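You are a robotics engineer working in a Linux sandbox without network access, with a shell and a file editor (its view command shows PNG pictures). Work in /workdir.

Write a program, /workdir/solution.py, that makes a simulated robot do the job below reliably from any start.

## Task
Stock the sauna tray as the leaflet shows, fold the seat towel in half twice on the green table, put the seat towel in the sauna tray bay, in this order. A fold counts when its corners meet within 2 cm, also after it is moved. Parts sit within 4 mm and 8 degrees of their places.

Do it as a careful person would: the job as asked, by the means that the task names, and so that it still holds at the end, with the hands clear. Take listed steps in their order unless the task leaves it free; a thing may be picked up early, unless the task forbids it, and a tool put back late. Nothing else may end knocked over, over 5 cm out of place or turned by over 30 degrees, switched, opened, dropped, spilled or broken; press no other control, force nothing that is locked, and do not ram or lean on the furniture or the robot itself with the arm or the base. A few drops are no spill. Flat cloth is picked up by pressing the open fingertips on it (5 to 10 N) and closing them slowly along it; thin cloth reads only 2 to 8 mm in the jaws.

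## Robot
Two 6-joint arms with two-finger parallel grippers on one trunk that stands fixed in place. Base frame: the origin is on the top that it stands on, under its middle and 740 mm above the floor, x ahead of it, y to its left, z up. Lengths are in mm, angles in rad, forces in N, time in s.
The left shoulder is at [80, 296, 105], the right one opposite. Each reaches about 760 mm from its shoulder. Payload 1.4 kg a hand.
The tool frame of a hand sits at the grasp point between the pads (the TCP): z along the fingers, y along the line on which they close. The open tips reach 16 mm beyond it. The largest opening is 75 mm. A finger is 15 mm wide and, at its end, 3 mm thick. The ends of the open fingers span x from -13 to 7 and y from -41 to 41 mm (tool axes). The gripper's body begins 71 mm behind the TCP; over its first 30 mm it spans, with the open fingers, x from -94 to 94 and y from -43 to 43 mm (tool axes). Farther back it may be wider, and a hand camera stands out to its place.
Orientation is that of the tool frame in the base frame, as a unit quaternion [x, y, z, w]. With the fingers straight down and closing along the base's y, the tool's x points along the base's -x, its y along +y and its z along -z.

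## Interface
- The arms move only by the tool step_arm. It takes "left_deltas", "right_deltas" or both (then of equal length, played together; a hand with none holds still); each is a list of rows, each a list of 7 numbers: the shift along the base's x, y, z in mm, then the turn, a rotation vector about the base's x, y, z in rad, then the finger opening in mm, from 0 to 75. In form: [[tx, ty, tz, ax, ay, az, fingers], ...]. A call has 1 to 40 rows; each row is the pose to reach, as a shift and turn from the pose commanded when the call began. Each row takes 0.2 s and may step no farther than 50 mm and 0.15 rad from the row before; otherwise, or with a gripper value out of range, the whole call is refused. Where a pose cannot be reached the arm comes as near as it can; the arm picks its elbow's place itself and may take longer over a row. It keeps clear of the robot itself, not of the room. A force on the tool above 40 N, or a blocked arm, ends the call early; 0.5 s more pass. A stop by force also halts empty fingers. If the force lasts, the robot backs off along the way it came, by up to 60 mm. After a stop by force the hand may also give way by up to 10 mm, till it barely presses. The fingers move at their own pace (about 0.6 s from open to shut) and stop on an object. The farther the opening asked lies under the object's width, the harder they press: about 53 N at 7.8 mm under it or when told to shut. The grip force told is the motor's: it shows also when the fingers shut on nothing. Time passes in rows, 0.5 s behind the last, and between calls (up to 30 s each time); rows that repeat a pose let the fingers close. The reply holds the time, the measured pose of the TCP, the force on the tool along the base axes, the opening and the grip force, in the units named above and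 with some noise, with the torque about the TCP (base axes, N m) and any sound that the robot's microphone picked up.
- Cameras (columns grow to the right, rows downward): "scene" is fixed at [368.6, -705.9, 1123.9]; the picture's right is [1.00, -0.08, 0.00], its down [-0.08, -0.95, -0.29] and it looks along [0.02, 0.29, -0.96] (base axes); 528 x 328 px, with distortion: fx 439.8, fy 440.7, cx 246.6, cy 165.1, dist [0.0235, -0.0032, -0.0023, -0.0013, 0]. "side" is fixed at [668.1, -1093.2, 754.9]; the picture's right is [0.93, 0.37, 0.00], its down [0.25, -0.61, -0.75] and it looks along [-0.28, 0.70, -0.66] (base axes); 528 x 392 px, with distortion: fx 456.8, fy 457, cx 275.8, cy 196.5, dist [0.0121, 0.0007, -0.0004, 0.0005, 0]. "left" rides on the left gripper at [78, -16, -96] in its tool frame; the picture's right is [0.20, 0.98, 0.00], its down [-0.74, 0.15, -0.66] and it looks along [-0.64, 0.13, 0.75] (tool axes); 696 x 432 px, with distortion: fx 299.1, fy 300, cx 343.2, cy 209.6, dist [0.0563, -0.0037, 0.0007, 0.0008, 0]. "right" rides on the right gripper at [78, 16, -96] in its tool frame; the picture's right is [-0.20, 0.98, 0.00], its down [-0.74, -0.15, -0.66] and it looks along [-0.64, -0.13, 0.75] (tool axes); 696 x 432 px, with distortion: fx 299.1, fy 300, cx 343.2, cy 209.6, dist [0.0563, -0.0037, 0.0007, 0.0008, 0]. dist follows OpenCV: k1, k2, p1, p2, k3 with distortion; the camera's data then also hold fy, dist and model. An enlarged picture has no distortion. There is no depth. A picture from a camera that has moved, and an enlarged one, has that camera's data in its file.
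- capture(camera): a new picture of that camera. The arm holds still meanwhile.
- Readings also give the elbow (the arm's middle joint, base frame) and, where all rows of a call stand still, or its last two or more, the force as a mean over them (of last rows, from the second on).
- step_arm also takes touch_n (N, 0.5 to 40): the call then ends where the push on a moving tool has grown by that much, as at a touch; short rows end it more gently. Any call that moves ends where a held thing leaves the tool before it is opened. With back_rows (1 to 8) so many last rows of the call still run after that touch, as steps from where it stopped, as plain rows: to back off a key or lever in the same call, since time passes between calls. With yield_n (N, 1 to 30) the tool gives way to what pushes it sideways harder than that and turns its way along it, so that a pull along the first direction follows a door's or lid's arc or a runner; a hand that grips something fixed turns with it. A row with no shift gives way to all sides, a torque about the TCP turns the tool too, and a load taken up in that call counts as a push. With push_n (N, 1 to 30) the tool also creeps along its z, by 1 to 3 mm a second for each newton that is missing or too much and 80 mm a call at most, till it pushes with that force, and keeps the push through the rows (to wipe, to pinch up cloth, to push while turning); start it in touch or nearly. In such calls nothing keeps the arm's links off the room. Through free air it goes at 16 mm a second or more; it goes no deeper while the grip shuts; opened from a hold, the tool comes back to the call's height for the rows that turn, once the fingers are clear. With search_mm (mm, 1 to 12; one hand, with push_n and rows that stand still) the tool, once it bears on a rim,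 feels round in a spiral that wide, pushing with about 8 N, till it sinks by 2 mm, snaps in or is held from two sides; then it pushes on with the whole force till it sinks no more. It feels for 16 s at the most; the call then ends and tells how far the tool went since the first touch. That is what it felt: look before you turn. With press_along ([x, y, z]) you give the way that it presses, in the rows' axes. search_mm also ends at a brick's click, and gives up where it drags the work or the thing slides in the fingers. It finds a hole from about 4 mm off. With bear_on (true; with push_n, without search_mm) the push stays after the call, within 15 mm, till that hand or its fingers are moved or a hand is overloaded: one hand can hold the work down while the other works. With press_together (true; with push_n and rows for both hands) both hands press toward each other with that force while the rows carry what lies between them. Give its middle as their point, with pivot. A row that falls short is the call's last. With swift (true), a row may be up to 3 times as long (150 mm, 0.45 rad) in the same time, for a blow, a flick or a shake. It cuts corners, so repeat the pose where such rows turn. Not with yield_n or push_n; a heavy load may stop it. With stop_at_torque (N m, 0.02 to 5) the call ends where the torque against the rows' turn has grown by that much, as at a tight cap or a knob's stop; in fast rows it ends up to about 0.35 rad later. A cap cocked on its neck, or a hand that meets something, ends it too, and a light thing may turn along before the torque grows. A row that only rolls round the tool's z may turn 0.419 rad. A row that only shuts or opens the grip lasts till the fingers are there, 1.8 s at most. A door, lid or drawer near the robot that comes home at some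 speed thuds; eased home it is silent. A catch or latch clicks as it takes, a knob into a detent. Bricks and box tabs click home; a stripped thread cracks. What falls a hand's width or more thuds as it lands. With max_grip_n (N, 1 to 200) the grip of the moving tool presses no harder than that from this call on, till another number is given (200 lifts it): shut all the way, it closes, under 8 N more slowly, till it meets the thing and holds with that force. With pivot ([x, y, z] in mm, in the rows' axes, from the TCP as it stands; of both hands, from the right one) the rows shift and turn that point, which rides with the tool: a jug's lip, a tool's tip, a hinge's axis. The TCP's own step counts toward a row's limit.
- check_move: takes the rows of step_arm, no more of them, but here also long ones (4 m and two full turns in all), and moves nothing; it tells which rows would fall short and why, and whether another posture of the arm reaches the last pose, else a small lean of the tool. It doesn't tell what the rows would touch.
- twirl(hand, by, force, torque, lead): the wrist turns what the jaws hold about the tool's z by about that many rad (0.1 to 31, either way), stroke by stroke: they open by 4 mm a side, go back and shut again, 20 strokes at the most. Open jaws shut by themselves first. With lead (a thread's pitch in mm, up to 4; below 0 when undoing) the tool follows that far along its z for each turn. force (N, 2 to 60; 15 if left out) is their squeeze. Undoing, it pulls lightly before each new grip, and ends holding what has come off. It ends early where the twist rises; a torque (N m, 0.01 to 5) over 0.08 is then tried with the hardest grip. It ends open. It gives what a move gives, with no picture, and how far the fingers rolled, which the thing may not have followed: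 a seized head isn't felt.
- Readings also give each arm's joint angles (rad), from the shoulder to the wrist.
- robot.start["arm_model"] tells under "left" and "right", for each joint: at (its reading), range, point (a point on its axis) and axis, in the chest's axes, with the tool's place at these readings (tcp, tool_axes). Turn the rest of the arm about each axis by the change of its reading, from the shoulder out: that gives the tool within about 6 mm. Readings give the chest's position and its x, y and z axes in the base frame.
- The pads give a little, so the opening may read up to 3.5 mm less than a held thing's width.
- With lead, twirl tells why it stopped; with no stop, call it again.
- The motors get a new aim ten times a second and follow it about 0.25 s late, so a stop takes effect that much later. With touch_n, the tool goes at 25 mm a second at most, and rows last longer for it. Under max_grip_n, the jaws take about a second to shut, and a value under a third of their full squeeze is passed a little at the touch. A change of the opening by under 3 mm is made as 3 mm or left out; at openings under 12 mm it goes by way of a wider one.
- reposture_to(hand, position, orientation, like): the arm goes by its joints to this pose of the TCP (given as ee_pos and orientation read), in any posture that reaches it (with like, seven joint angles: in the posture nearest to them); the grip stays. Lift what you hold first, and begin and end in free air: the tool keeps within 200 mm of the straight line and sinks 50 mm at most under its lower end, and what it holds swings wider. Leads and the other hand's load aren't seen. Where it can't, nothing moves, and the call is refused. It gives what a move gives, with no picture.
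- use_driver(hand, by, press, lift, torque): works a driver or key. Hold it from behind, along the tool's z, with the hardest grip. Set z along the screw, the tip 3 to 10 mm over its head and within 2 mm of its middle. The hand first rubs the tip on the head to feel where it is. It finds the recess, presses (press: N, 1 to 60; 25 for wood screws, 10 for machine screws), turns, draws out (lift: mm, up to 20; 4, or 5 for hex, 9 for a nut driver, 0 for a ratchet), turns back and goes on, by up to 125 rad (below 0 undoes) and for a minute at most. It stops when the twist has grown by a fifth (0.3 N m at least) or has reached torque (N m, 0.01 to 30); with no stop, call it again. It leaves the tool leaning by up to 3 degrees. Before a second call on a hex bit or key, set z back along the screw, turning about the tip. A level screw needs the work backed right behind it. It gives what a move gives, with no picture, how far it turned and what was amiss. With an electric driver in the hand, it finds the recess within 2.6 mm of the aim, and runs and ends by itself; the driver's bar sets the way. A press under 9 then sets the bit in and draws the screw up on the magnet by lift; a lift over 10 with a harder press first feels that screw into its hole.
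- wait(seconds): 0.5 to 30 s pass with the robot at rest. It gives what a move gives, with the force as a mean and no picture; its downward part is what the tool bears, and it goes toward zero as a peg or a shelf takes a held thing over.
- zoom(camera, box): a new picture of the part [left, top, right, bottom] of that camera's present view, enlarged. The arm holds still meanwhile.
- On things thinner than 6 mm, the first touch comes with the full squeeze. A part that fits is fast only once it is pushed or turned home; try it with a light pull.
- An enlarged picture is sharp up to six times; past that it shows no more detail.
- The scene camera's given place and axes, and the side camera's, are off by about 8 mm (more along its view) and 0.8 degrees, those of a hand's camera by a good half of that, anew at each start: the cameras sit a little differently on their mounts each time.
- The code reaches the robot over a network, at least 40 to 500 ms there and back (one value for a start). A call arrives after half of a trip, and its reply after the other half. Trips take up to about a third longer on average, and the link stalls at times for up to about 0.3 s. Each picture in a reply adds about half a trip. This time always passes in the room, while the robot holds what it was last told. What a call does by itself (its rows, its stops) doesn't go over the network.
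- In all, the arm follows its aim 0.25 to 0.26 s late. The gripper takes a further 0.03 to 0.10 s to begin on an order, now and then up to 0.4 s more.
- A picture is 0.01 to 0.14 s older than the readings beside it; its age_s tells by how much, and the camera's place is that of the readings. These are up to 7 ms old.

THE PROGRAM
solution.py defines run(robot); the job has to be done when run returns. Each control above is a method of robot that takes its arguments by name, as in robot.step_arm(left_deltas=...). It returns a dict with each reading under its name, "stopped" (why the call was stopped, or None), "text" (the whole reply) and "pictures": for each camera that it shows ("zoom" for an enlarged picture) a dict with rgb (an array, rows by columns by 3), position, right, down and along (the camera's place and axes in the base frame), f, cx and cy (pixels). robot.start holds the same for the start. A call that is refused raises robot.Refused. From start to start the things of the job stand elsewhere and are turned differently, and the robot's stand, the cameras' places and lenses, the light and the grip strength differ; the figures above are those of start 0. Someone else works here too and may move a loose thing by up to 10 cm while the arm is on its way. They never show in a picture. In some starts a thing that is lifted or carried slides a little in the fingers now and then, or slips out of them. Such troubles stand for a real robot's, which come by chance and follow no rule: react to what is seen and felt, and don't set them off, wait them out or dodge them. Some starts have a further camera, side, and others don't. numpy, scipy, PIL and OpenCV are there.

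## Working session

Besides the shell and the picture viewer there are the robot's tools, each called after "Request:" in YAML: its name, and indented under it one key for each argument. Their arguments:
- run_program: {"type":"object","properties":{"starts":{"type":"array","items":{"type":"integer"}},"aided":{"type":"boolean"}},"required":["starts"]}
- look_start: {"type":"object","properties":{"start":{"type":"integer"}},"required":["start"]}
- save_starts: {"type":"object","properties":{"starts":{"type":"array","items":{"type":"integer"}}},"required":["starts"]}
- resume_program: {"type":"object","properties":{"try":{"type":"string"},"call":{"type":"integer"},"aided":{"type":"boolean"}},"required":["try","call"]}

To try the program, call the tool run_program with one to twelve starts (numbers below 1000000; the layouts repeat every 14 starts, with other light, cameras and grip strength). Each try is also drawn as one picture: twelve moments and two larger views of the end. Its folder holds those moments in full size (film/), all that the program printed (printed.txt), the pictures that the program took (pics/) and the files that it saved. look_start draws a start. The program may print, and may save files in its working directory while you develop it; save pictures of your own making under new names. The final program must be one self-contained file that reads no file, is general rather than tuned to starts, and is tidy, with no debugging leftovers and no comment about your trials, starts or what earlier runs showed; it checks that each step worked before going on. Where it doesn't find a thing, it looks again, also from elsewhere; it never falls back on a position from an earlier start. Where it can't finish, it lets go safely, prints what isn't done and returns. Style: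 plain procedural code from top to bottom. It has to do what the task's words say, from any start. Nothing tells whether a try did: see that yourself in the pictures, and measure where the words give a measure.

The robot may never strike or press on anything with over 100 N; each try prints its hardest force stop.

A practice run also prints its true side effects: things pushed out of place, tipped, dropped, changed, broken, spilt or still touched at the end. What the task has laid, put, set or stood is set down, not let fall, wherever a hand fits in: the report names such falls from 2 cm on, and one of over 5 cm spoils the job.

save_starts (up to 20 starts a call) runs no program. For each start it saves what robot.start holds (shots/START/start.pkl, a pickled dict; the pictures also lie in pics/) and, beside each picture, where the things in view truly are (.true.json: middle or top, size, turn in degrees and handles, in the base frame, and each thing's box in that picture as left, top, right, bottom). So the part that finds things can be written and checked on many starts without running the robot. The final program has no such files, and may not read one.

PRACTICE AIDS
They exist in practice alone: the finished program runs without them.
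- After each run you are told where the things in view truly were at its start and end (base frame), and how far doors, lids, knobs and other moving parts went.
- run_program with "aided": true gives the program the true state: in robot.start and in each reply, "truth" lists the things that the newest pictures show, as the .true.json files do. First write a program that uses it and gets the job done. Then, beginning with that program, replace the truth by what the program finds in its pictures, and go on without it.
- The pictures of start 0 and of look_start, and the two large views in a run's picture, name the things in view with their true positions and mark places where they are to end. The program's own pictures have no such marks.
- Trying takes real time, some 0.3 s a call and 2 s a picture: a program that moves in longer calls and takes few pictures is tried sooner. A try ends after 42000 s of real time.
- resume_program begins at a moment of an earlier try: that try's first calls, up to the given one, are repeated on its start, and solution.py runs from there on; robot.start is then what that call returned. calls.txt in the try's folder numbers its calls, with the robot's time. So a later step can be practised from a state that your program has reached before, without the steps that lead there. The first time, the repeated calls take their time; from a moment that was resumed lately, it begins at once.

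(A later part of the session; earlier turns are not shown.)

View /workdir/tmp/m.png

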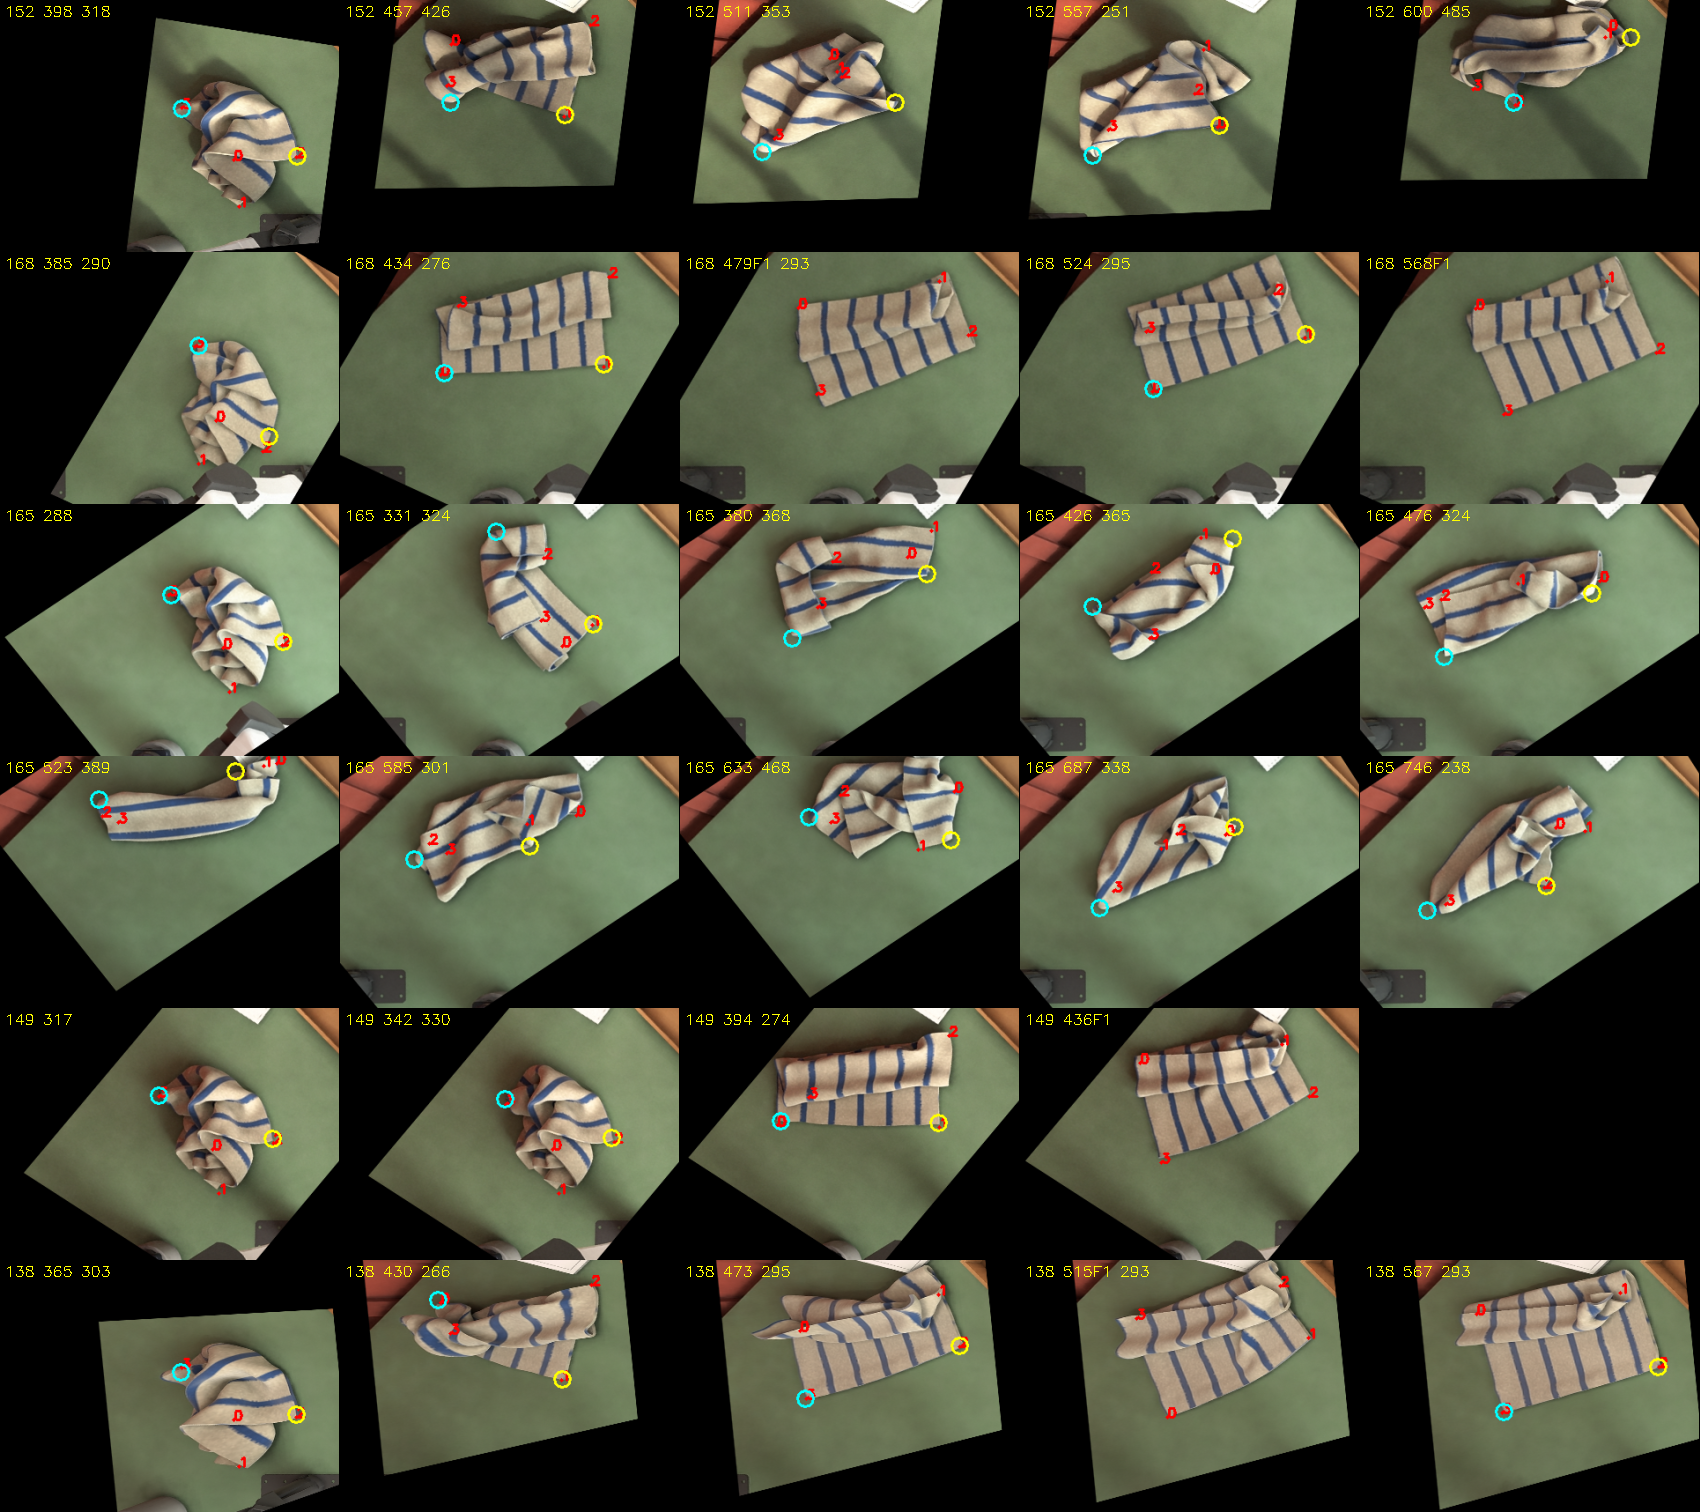

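```bash
cd /workdir && cat dev/src/90_cloth.py
```

```text
# ---------------------------------------------------------------- seeing the towel

TOWEL_SIDES, TOWEL_THICKNESS = np.array([335.0, 390.0]), 5.0


def towel_outline(job, views, layers=1):
    """The outline that all the views allow the towel, anticlockwise: rows 2 mm apart of x, y, z and if it is a true edge."""
    origin, size, maps = np.array([-150, -750]), (950, 1150), []
    for view in views:
        mask, blind = towel_mask(job, view)
        masks = 255 * np.dstack([mask | blind, blind, cv2.dilate(blind, np.ones((9, 9)), borderValue=1)])
        for height in (0.3, layers + 0.3):
            plane = view.lens @ (inv(view.pose) @ shift(*origin, height * TOWEL_THICKNESS))[:3, [0, 1, 3]]
            maps.append(cv2.warpPerspective(masks, plane, size, flags=cv2.WARP_INVERSE_MAP | cv2.INTER_LINEAR, borderValue=(255,) * 3) > 127)
    possible, blind, doubtful = np.moveaxis(np.all(maps, 0), 2, 0)
    outlines = cv2.findContours(np.uint8(patches(possible & ~blind, 3) > 0), cv2.RETR_EXTERNAL, cv2.CHAIN_APPROX_NONE)[0]
    cells = max(outlines, key=cv2.contourArea, default=np.zeros((0, 1, 2)))[::-1, 0]
    if len(cells) < 80:
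        raise Trouble("the towel is not to be seen")
    rows = np.c_[cv2.blur(np.float32(cells), (1, 3)) + origin, np.full(len(cells), layers * TOWEL_THICKNESS), ~doubtful[cells[:, 1], cells[:, 0]]]
    along = np.r_[0, np.cumsum(norm(np.diff(rows[:, :2], axis=0), axis=1))]
    return np.stack([np.interp(np.arange(0, along[-1], 2), along, column) for column in rows.T], 1)


def corner_at(edge, index):
    """The corner near a point of the outline: its place, its two edges' directions, and how far each runs straight."""
    lines, runs = [], []
    for way in (-1, 1):
        rows = edge[(index + way * np.arange(6, 110)) % len(edge)]
        dx, dy, x, y = cv2.fitLine(np.float32(rows[:20, :2]), cv2.DIST_HUBER, 0, 0.01, 0.01)[:, 0]
        start, direction = np.array([x, y, rows[0, 2]]), np.array([dx, dy, 0]) * np.sign((rows[19] - rows[0])[:2] @ [dx, dy])
        off = norm(np.cross(rows[:, :3] - start, direction), axis=1)
        lines.append((start, direction))
        runs.append(12 + 2 * np.cumprod((off < 3 + 0.2 * np.arange(len(rows))) & (rows[:, 3] > 0.5)).sum())
    (a, along_a), (b, along_b) = lines
    point = a + along_a * np.linalg.lstsq(np.c_[along_a, -along_b], b - a, rcond=None)[0][0]
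    inward = unit(np.cross([0, 0, 1], edge[(index + 14) % len(edge), :3] - edge[index - 14, :3]))
    square = abs(along_a @ along_b) < 0.35 and norm(point - edge[index, :3]) < 12 and min(runs) > 35
    return SimpleNamespace(point=point if square else edge[index, :3], index=index, square=square, runs=np.array(runs),
                           layers=round(point[2] / TOWEL_THICKNESS), edges=np.array([along_a, along_b]),
                           inward=unit(along_a + along_b) if square else inward,
                           merit=square - 2 * abs(along_a @ along_b) + min(*runs, 80) / 80)


def farthest(edge, direction):
    """The corner that sticks out most in a direction."""
    return corner_at(edge, np.where(edge[:, 3] > 0.5, edge[:, :3] @ direction, -np.inf).argmax())


def tips_of(edge):
    """The corners of the outline, the most like a corner of the towel's own first."""
    back, ahead = unit(edge[:, :3] - np.roll(edge, 12, 0)[:, :3]), unit(np.roll(edge, -12, 0)[:, :3] - edge[:, :3])
    bend = np.arctan2(np.cross(back, ahead)[:, 2], (back * ahead).sum(1)) * (edge[:, 3] > 0.5)
    peaks = np.flatnonzero((bend > 0.7) & (bend == np.max([np.roll(bend, k) for k in range(-15, 16)], 0)))
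    return sorted((corner_at(edge, index) for index in peaks), key=lambda tip: -tip.merit)


# ---------------------------------------------------------------- handling cloth

YAW_PLAY = np.array([0, 0.15, -0.15, 0.3, -0.3])
# The least opening that the shut fingers read with so many sheets of the towel between them.
LEAST_GAP = {1: 1.0, 2: 3.0, 4: 8.3}


def within_reach(job, hand, poses, leans=np.arange(0, 1.8, 0.02)):
    """Joint readings for the poses, each tipped outward as far as it takes to reach it."""
    places = poses[..., None, :3, 3]
    outward = shift(*np.moveaxis(places, -1, 0)) @ turn(2, heading(places - arm_foot(hand)))
    q = joints_for(job, hand, outward @ turn(1, -leans) @ inv(outward) @ poses[..., None, :, :])
    first = np.minimum(joint_room(q, 4), 0.08).argmax(-1)
    return np.take_along_axis(q, first[..., None, None], -2)[..., 0, :]


def both_hands(stops):
    """Stops that are given for the left hand, with their mirror image for the right."""
    return {hand: np.array(stops, float) * [1, -side, 1, -side, 1] for hand, side in SIDE.items()}


def overlook(job, hand, points):
    """Take a hand's camera to where it sees as many of the points as it can, from as steeply above as it can."""
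    near = np.clip(0.7 * norm(np.ptp(points, axis=0)), 220, 380)
    postures = viewpoints(job, hand, points.mean(0), near, near + 240, points)
    score = outlook(true_links(job, hand, postures)[3] @ mount(job, hand), points) - 0.03 * abs(postures - joints_now(job, hand)).sum(1)
    travel(job, hand, postures[(score + job.rng.uniform(0, 0.05, len(score))).argmax()], 14)


def roomiest(job, xs, ys, yaws, stops, enough):
    """Of these frames on the table, one near the middle in which the hands have enough room at their stops.

    A stop gives x, y, z, heading, tilt and sway.
    """
    places, room = grid(xs, ys, yaws), enough
    frames = shift(places[:, 0], places[:, 1], 0) @ turn(2, places[:, 2])
    for hand in SIDE:
        for *point, yaw, tilt, sway in stops[hand]:
            q = within_reach(job, hand, frames @ tool_at(point, yaw, tilt) @ turn(0, sway), np.arange(0, 0.3, 0.03))
            room = np.minimum(room, own_clearance(job, hand, q, 30, solids_but(job))[0])
    return frames[(room - abs(places - places.mean(0)) @ [0.1, 0.1, 30]).argmax()]


def press_down(job, hand, pose, opening):
    """Bring the open fingers down to about this pose, till they press on what lies there."""
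    follow(job, {hand: straight(job, hand, shift(0, 0, 32) @ pose, shift(0, 0, 14) @ pose)}, 10, {hand: opening})
    settle(job, hand, shift(0, 0, 14) @ pose, 1.5, 2)
    for rows in (8, 4, 4, 4):
        height = tool_now(job, hand)[2, 3]
        set_fingers(job, hand, [opening] * rows, **PRESS)
        if height - tool_now(job, hand)[2, 3] < 1.5:
            break


def feel_table(job, hand, places):
    """Touch the table at one of the places that the hand's camera shows to be bare, and correct the arm's height by that."""
    overlook(job, hand, places)
    view = look(job, hand)
    note_room(job, view)
    bare = sample(cv2.blur(np.float32(likeness(view, "table") > 0.6) * (1 - view.hidden), (41, 41)), project(view, places)[:, None])[:, 0]
    poses = tool_at(places + [0, 0, TIP_LENGTH], heading(places - arm_foot(hand)), 0)
    above = joints_for(job, hand, shift(0, 0, 45) @ poses)
    best = (300 * bare + np.minimum(clearance(job, hand, above, 14, solids_but(job)), 40) - 0.1 * norm(places - places.mean(0), axis=1)).argmax()
    travel(job, hand, above[best])
    press_down(job, hand, poses[best], 14)
    job.arms[hand].errors[8] -= np.clip(tool_now(job, hand)[2, 3] - TIP_LENGTH, -9, 9)
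    follow(job, {hand: straight(job, hand, shift(0, 0, 70) @ poses[best])})


def prepare_desk(job):
    """Look round the table in front of the robot, learn the left arm's errors, and choose where to work.

    The towel is spread on the desk, and folded on the bench; the x of both frames points away from the robot.
    """
    overlook(job, "right", places_round((300, 120), 150, 150))
    note_room(job, look(job, "right"))
    calibrate_left(job, np.array([330, -150, 0]))
    job.wall_foot = job.wall_foot[::4]
    feel_table(job, "left", places_round((200, 70), 120, 20))
    job.towel = None
    place_frames(job)


def place_frames(job):
    job.desk = roomiest(job, np.arange(130, 171, 10), np.arange(-160, -79, 10), [0.1, 0.2, 0.3],
                        {"left": [(70, 150, 16, -2.5, 0, 0), (310, 170, 40, -1.05, 0.3, 0)],
                         "right": [(70, -150, 16, -1.4, 0, 0), (310, -170, 40, 1.05, 0.3, 0)]}, 15)
    job.bench = roomiest(job, np.arange(80, 161, 8), np.arange(-160, -79, 8), np.arange(-0.55, -0.24, 0.05),
                         {"left": [(24, 177, 23, -2.3, 0.47, -0.36), (315, 190, 45, -0.55, 0.38, 0.3), (305, 207, 111, -0.55, 0.38, 0.3)],
                          "right": [(-20, 22, 64, 1.57, 0.1, 0.1), (55, 23, 40, 1.57, 0.2, 0.27), (325, 35, 40, 1.57, 0.2, -0.07)]}, 30)


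def holds_cloth(job, hand, sheets=1):
    return LEAST_GAP[sheets] < gap(job, hand) < 35 and job.arms[hand].opening == 0


def glide(job, goals, step=22):
    """Move along straight lines through each hand's poses, if there is room."""
    paths, bodies = {}, {hand: np.vstack(body_now(job, hand))[None] for hand in SIDE}
    for hand, poses in goals.items():
        corners = [tool_now(job, hand), *poses]
        paths[hand] = within_reach(job, hand, np.vstack([blend(a, b, 8) for a, b in zip(corners, corners[1:])]))
        room, bodies[hand] = own_clearance(job, hand, paths[hand], gap(job, hand), solids_but(job))
        room = np.minimum(room, (bodies[hand][..., 2] - bodies[hand][..., 3]).min(-1))
        if room.min() < min(room[0], 0) - 3:
            raise Trouble(f"no room for the {hand} arm to move the towel")
    between = apart(bodies["left"], bodies["right"])
    if between.min() < -ARM_GAP:
        raise Trouble("the arms would meet")
    follow(job, paths, step)


def draw(job, goals, step=22):
    """Glide with the cloth in the fingers."""
    glide(job, goals, step)
    if not all(holds_cloth(job, hand, job.arms[hand].sheets) for hand in goals):
        raise Trouble("the towel slipped out of the fingers")


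def sweep(job, ways, step=22):
    """Take the cloth through each hand's stops: x, y, z, heading and tilt in the desk's frame."""
    draw(job, {hand: job.desk @ tool_at(stops[:, :3], *stops[:, 3:].T) for hand, stops in ways.items()}, step)


def plan_pinches(job, hand, tip, yaws, depth, further=0):
    """Ways to pinch the cloth so deep inside a tip of its outline, the best first; the first headings are liked best.

    The inner fingertip pins the cloth. The outer one runs along the table and scoops the edge up against it,
    for which the hand leans more as the fingers close. The pin may lie further along the closing line.
    """
    pressed = 2.7 * tip.layers
    openings = np.r_[np.linspace(min(depth + further + 20, 75), 13 + tip.layers, 7 + 2 * tip.layers), 2.5 * tip.layers][:, None]
    sway = np.minimum(pressed / openings, 0.16 * tip.layers)
    rank, tilt = grid(np.arange(len(yaws)), np.arange(0, 0.81, 0.1)).T
    pins = tool_at((tip.point + depth * tip.inward) * [1, 1, 0], np.take(yaws, rank.astype(int)), tilt)
    side = np.sign(pins[:, :3, 1] @ tip.inward)
    poses = shift(0, 0, pressed + 7 * np.sin(tilt)) @ pins @ shift(0, side * further, 0) @ turn(0, -side * sway)
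    poses = poses @ shift(0, -side * openings / 2, -TIP_LENGTH)
    q = joints_for(job, hand, shift(0, 0, [[8], [45], [8]]) @ poses[[0, 0, -1]])
    room = np.min([clearance(job, hand, postures, opening, solids_but(job))
                   for postures, opening in zip(q, [openings[0, 0], 75, openings[-1, 0]])], 0)
    score = np.where(room > 0, np.minimum(room, 6) - 8 * tilt - 0.7 * rank, -np.inf)
    if not np.isfinite(score.max()):
        raise Trouble(f"the {hand} hand has no room to pinch the towel")
    order = best_few(score, len(score))
    return [SimpleNamespace(hand=hand, tip=tip, yaw=yaws[int(rank[i])], poses=poses[:, i], openings=openings[:, 0], score=score[i])
            for i in order[np.sort(np.unique(rank[order], return_index=True)[1])]]


def across(direction):
    """Headings at which the fingers close about along a direction, the truest first."""
    return heading(direction) + grid([0, -0.35, 0.35, -0.7, 0.7], [-np.pi / 2, np.pi / 2]).sum(1)


def pinch(job, plan):
    """Press the open fingertips on the cloth and close them along it.

    The plan gains the grip: the pose in which the shut fingers stand on the cloth as it lay.
    """
    hand, start = plan.hand, plan.poses[0]
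    press_down(job, hand, start, plan.openings[0])
    plan.grip = shift(*(tool_now(job, hand) - start)[:2, 3], 0) @ plan.poses[-1]
    play(job, {hand: reachable(job, hand, plan.poses[:-1] @ inv(start) @ tool_now(job, hand))}, {hand: plan.openings[:-1]}, **PRESS)
    play(job, {hand: reachable(job, hand, plan.poses[[-1] * 3] @ inv(plan.poses[-2]) @ tool_now(job, hand))}, {hand: 0}, max_grip_n=200)
    if job.reading[hand + "_grasp_force"] < 32:
        for force in (40, 200):
            set_fingers(job, hand, [0], max_grip_n=force)


def let_down(job, inwards):
    """Open the fingers outward, clear of the lower layers, so that the corners fall flat; then lift the hands off."""
    openings, poses = np.linspace(14, 44, 4), {}
    for hand, inward in inwards.items():
        tool = tool_now(job, hand)
        way = -np.sign(inward @ tool[:3, 1]) * tool[:3, 1]
        poses[hand] = shift(*np.outer(way * [1, 1, -1] + [0, 0, 0.15], (openings - 4) / 2)) @ tool
    play(job, {hand: within_reach(job, hand, path) for hand, path in poses.items()}, dict.fromkeys(inwards, openings))
    glide(job, {hand: [shift(0, 0, 45) @ path[-1] @ shift(0, 0, -20)] for hand, path in poses.items()}, 14)


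def release(job, hand):
    """Lower any cloth in the fingers to the table, open them and lift them off."""
    tool = tool_now(job, hand)
    if holds_cloth(job, hand) and tool[2, 3] > 45:
        with suppress(Trouble):
            glide(job, {hand: [tool_at([*tool[:2, 3], 32 + ground(job, tool[:3, 3])], heading(tool[:3, 1]) - np.pi / 2, 0)]}, 14)
    if job.arms[hand].opening < 20:
        set_fingers(job, hand, [20, 30, 40])
    if tool_now(job, hand)[2, 3] < 80:
        follow(job, {hand: within_reach(job, hand, shift(0, 0, np.arange(0, 76, 15)) @ tool_now(job, hand))}, 15)


def towel_outlines(job, layers=1):
    """Outlines of the towel by the scene camera, then with one hand's camera added after the other, then by these alone."""
    for hand in SIDE:
        park(job, hand)
    views = [view_towel(job)]
    for hand in ("right", "left"):
        edge = towel_outline(job, views, layers)
        yield edge
        overlook(job, hand, edge[::20, :3] + 20 * unit(edge[::20, :3] - edge[:, :3].mean(0)))
        views.append(look(job, hand))
        note_room(job, views[-1])
        park(job, hand)
    yield towel_outline(job, views, layers)
    yield towel_outline(job, views[1:], layers)


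def nearby_tip(job, hand, tip, layers):
    """A tip of the towel as the camera of a hand that stands close to it sees it."""
    edge = towel_outline(job, [look(job, hand)], layers)
    away = norm(edge[:, :3] - tip.point, axis=1)
    closer = corner_at(edge, np.where((edge[:, 3] > 0.5) & (away < 55), edge[:, :3] @ tip.inward + 0.25 * away, np.inf).argmin())
    if away[closer.index] > 45:
        raise Trouble("the towel is no longer where it was")
    return closer if closer.square or not tip.square or edge[away < 25, 3].all() else tip


def closer_look(job, hand, tip, yaw):
    """Take a hand, from above, to where it could pinch a tip of the towel. Gives the tip as its camera sees it from there."""
    if not holds_cloth(job, OTHER[hand]):
        park(job, OTHER[hand])
    way = within_reach(job, hand, shift(0, 0, [45, 60, 75, 90, 105]) @ plan_pinches(job, hand, tip, yaw + YAW_PLAY, 33)[0].poses[0])
    room = clearance(job, hand, way, 75, solids_but(job))
    way = way[:np.cumprod(room > min(room[0], 15) - 1).sum()]
    travel(job, hand, way[-1], 75)
    follow(job, {hand: np.vstack([joints_now(job, hand), way[::-1]])})
    return nearby_tip(job, hand, tip, tip.layers)


def take_tip(job, hand, tip, yaw, sheets=1):
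    """Pinch the towel by a tip of its outline, till so many sheets are felt in the fingers. Gives the plan that worked."""
    for depth in np.array([26, 33, 40]) + 5 * tip.layers:
        tip = closer_look(job, hand, tip, yaw)
        plan = plan_pinches(job, hand, tip, yaw + YAW_PLAY, depth, 21 * (sheets > 1))[0]
        pinch(job, plan)
        if holds_cloth(job, hand, sheets):
            job.arms[hand].sheets = sheets
            return plan
        release(job, hand)
    raise Trouble("the fingers missed the towel")
```

```bash
cd /workdir && cat dev/src/92_spreading.py dev/src/99_run.py
```

```text
# ---------------------------------------------------------------- spreading the towel

# Where over the desk the towel hangs, the left hand's heading there, and the rolls that a hand may take on the way.
HANG_X, HANG_Z, HANG_YAW = 75, 410, -1.05
ROLLS = np.linspace(-1.9, 1.9, 13)


def desk_place(job, hand):
    return (inv(job.desk) @ tool_now(job, hand))[:3, 3]


def half_span(job):
    return norm(desk_place(job, "left") - desk_place(job, "right")) / 2


def edge_frame(tips):
    """The frame on the table midway between the left and right hand's tips; x is square to the edge, ahead of the hands."""
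    left, right = tips["left"].point, tips["right"].point
    return shift(*(left + right)[:2] / 2, 0) @ turn(2, heading(left - right) - np.pi / 2)


def corners_of(edge, frame, end):
    """For each hand, the outline's corner on its side, at the frame's near end (-1) or far end (1)."""
    return {hand: farthest(edge, frame[:3, :3] @ [end, -SIDE[hand], 0]) for hand in SIDE}


def span(tips):
    return norm(tips["left"].point - tips["right"].point)


def unlike_hem(edge, tips, first, second):
    """How unlike a short edge of the towel the outline is, from one of its tips on to another."""
    steps = [(tip.index - first.index) % len(edge) for tip in (second, *tips)]
    return min(abs(2 * steps[0] - TOWEL_SIDES[0]) / 25, 2) + 0.8 * min(sum(0 < step < steps[0] for step in steps), 2)


def hoist_costs(job, places):
    """The ways to lift the towel from each hand's place to where it hangs, in steps at which the hands may roll.

    Gives each hand's poses by step and roll, and what the best way on costs by step and both hands' rolls.
    """
    flat = {hand: complex(*apply(inv(job.desk), place[None])[0, :2]) for hand, place in places.items()}
    middle, share = np.mean(list(flat.values())) + 1e-6, np.clip(np.arange(-2, 13) / 12, 0, 1)
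    poses, own, bodies = {}, dict.fromkeys(SIDE, np.zeros((1, 1))), {hand: np.vstack(body_now(job, hand))[None, None] for hand in SIDE}
    for hand, place in places.items():
        offset = flat[hand] - middle
        way = middle + share * (HANG_X - middle) + offset * (-SIDE[hand] * 1j * min(abs(offset), 125) / offset) ** share
        points = apply(job.desk, np.c_[way.real, way.imag, np.linspace(place[2] + 35, HANG_Z, len(share))])[:, None]
        yaws = heading(points - arm_foot(hand)) + ROLLS
        poses[hand] = tool_at(points, yaws, 0)
        room, bodies[hand] = own_clearance(job, hand, within_reach(job, hand, poses[hand]), 5, solids_but(job))
        astray = yaws - heading(job.desk[:3, 0]) + SIDE[hand] * HANG_YAW
        own[hand] = np.maximum(12 - room, 0) ** 2 + astray ** 2 * (0.1 + 100 * (share[:, None] == 1))
    bodies = [np.broadcast_to(body, (len(share), *body.shape[1:])) for body in bodies.values()]
    between = np.array([apart(left[:, None], right) for left, right in zip(*bodies)])
    costs = own["left"][:, :, None] + own["right"][:, None] + np.maximum(ARM_GAP + 16 - between, 0) ** 2
    for step in reversed(range(len(share) - 1)):
        costs[step] += cv2.erode(costs[step + 1], None)
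    return poses, costs


def nearest_roll(poses, tool):
    return (poses[0, :, :3, 1] @ tool[:3, 1]).argmax()


def hoist(job, hands):
    """Lift the towel till it hangs from the hands, which roll on the way so as to keep apart."""
    poses, costs = hoist_costs(job, {hand: tool_now(job, hand)[:3, 3] for hand in hands})
    rolls = [[nearest_roll(poses[hand], tool_now(job, hand)) if hand in hands else 0 for hand in SIDE]]
    cells = np.argwhere(costs[0] >= 0)
    for cost in costs[1:]:
        rolls.append(cells[np.where(abs(cells - rolls[-1]).max(1) < 2, cost.ravel(), np.inf).argmin()])
    draw(job, {hand: poses[hand][np.arange(len(costs)), roll] for hand, roll in zip(SIDE, np.transpose(rolls)) if hand in hands}, 30)


def pinches_in_reach(job, hand, edge, tips):
    """For each tip at or close to which the hand has room to pinch: the tip, what it is worth, and the ways to pinch it."""
    for tip in tips:
        for aside in (0, 14, -14, 24, -24):
            with suppress(Trouble):
                spot = corner_at(edge, (tip.index + aside) % len(edge))
                plans = plan_pinches(job, hand, spot, across(spot.inward), 31)
                if plans[0].score > 0:
                    yield tip, 0.3 * tip.merit - 0.02 * abs(aside) + job.rng.uniform(0, 0.3), plans
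                    break


def best_together(job, lefts, rights):
    """The score of the best two of these pinches from which the hands can lift the towel, and the two."""
    poses, costs = hoist_costs(job, {plan.hand: plan.poses[-1, :3, 3] for plan in (lefts[0], rights[0])})
    rolls, bodies = [], []
    for hand, plans in zip(SIDE, (lefts, rights)):
        rolls.append([nearest_roll(poses[hand], plan.poses[-1]) for plan in plans])
        tools = shift(0, 0, [0, 60 * (hand == "right")]) @ [plan.poses[[-1, 0]] for plan in plans]
        bodies.append(own_clearance(job, hand, joints_for(job, hand, tools), 40, [])[1].reshape(len(plans), -1, 4))
    cost = costs[0][np.ix_(*rolls)] + 3 * np.maximum(ARM_GAP + 16 - apart(bodies[0][:, None], bodies[1]), 0) ** 2
    scores = 0.07 * np.add.outer([plan.score for plan in lefts], [plan.score for plan in rights]) - cost / 200
    i, j = np.unravel_index(scores.argmax(), scores.shape)
    return scores[i, j], [lefts[i], rights[j]]


def choose_pinches(job, edge):
    """A pinch for each hand, most likely at the two ends of a short edge; or for one hand if no two can be made."""
    found, pairs = tips_of(edge), []
    options = {hand: list(pinches_in_reach(job, hand, edge, found[:8])) for hand in SIDE}
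    choices = [(merit + 0.07 * plans[0].score - 5, plans[:1]) for hand in SIDE for _, merit, plans in options[hand]]
    for (left, left_merit, lefts), (right, right_merit, rights) in product(*options.values()):
        tips = {"left": lefts[0].tip, "right": rights[0].tip}
        askew = np.arccos(edge_frame(tips)[:3, 0] @ job.desk[:3, 0])
        unlike = min(unlike_hem(edge, found, left, right), unlike_hem(edge, found, right, left))
        if span(tips) > 170 and askew < 2:
            pairs.append((left_merit + right_merit - 0.2 * askew - unlike, lefts, rights))
    for merit, lefts, rights in sorted(pairs, key=lambda pair: -pair[0])[:8]:
        score, plans = best_together(job, lefts, rights)
        choices.append((merit + score, plans))
    if not choices:
        raise Trouble("the towel lies out of reach")
    return max(choices, key=lambda choice: choice[0])[1]


def stretch(job):
    """Part the hands till the cloth that hangs from them holds them back. Gives half their distance."""
    lags = []
    while half_span(job) < 250 and (len(lags) < 2 or lags[-1] < 7):
        wanted = half_span(job) + 14
        sweep(job, both_hands([(HANG_X, wanted, HANG_Z, HANG_YAW, 0)]), 8)
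        lags.append(wanted - half_span(job))
    sweep(job, both_hands([(HANG_X, half_span(job) - sum(lags[-2:]) - 6, HANG_Z, HANG_YAW, 0)]))
    return half_span(job)


def lay_out(job, hands):
    """Let the towel hang from the hands, and draw it away from the robot so that its lower part trails on the table.

    The length for which there is no room goes into a pleat, and the held edge comes to lie flat beyond that.
    If it is longer than a short edge, it is laid aside, so that the towel's right edge can be taken next.
    """
    hoist(job, hands)
    half = min(stretch(job), 175) if len(hands) == 2 else 0
    stops = [(HANG_X, 385, 0), (190, 335, 0), (275, 285, 0), (285, 200, 0.1), (220, 90, 0.2), (235, 50, 0.3), (290, 34, 0.3)]
    ways = both_hands([(x, half, z, HANG_YAW, tilt) for x, z, tilt in stops])
    if 2 * half > TOWEL_SIDES[0]:
        ways["left"][3:, :2] = [(240, 200), (170, 220), (140, 225), (130, 230)]
        ways["right"][3:, :2] = [(275, -90), (255, 20), (250, 45), (250, 60)]
    sweep(job, {hand: ways[hand] for hand in hands})
    let_down(job, {hand: job.desk[:3, :3] @ [-1, SIDE[hand], 0] for hand in hands})


def free_hands(job, lifted=45):
    """Lay out what the hands have lifted of the towel so high, with one hand if both can't; let go, and park the arms."""
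    hands = sorted((hand for hand in SIDE if tool_now(job, hand)[2, 3] > lifted), key=lambda hand: gap(job, hand))
    for count in (2, 1, 0, 0):
        hands = [hand for hand in hands if holds_cloth(job, hand)][:count]
        for step, hand in product((release, park), SIDE):
            job.arms[hand].sheets = 1
            if hand not in hands:
                with suppress(Trouble):
                    step(job, hand)
        if hands:
            with suppress(Trouble):
                lay_out(job, hands)


def spread(job):
    """Lay the towel out till a short edge lies straight, with both its corners flat, towards the robot. Gives the corners."""
    for attempt in range(7):
        for edge in islice(towel_outlines(job), 2):
            corners = corners_of(edge, job.desk, -1)
            hem = inv(job.desk) @ edge_frame(corners)
            if (attempt and all(corner.square and corner.runs.min() > 50 for corner in corners.values())
                    and abs(span(corners) - TOWEL_SIDES[0]) < 18 and hem[0, 0] > 0.9 and hem[0, 3] < 160):
                return corners
        try:
            plans = choose_pinches(job, edge)
            for plan in plans:
                take_tip(job, plan.hand, plan.tip, plan.yaw)
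            lay_out(job, [plan.hand for plan in plans])
        except Trouble as trouble:
            print(f"Trying again: {trouble}.")
            free_hands(job, 0)
    raise Trouble("the towel would not lie flat")


# ---------------------------------------------------------------- the job

def prepare(job):
    """Clear the scene camera's view, find everything, and learn the right arm's errors."""
    for hand in SIDE:
        find_mount(job, hand)
    if tool_now(job, "right")[1, 3] > -450:
        rise(job, "right")
    follow(job, {"right": np.array([joints_now(job, "right"), PARKED["right"]])})
    survey(job)
    shift_world(job, calibrate(job) @ inv(job.tray))


def finish_towel(job):
    """Fold the towel and lay it in the bay, going on from however it lies."""
    free_hands(job)
    stow(job, fold_towel(job))


def persist(job, step, tries):
    """Do a step, and begin it again when it goes wrong."""
    for _ in range(tries - 1):
        try:
            return step(job)
        except SETBACKS as trouble:
            print(f"Trying again: {trouble}.")
    step(job)


def give_up(job, trouble):
    """Put down what the hands hold, take them out of the way, and tell what is left to do."""
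    with suppress(*SETBACKS):
        if job.load:
            lower(job, "right", shift(0, 0, -load_pose(job)[2, 3] - 30) @ tool_now(job, "right"))
            let_go(job, job.load.width + PICK_PLAY)
        free_hands(job)
    undone = [f"the {name} is not stocked" for name in PARTS if name not in job.stocked]
    undone += ["the towel is not folded twice"] * (job.folds < 2) + ["the towel is not laid in the bay"]
    print(f"Stopped because {trouble}. Not done: {'; '.join(undone)}.")


def run(robot):
    job = begin(robot)
    try:
        persist(job, prepare, 3)
        for name in PARTS:
            stock(job, name)
        persist(job, prepare_desk, 3)
        persist(job, finish_towel, 10)
        print("The tray is stocked, and the folded towel lies in its bay.")
    except SETBACKS as trouble:
        give_up(job, trouble)
```

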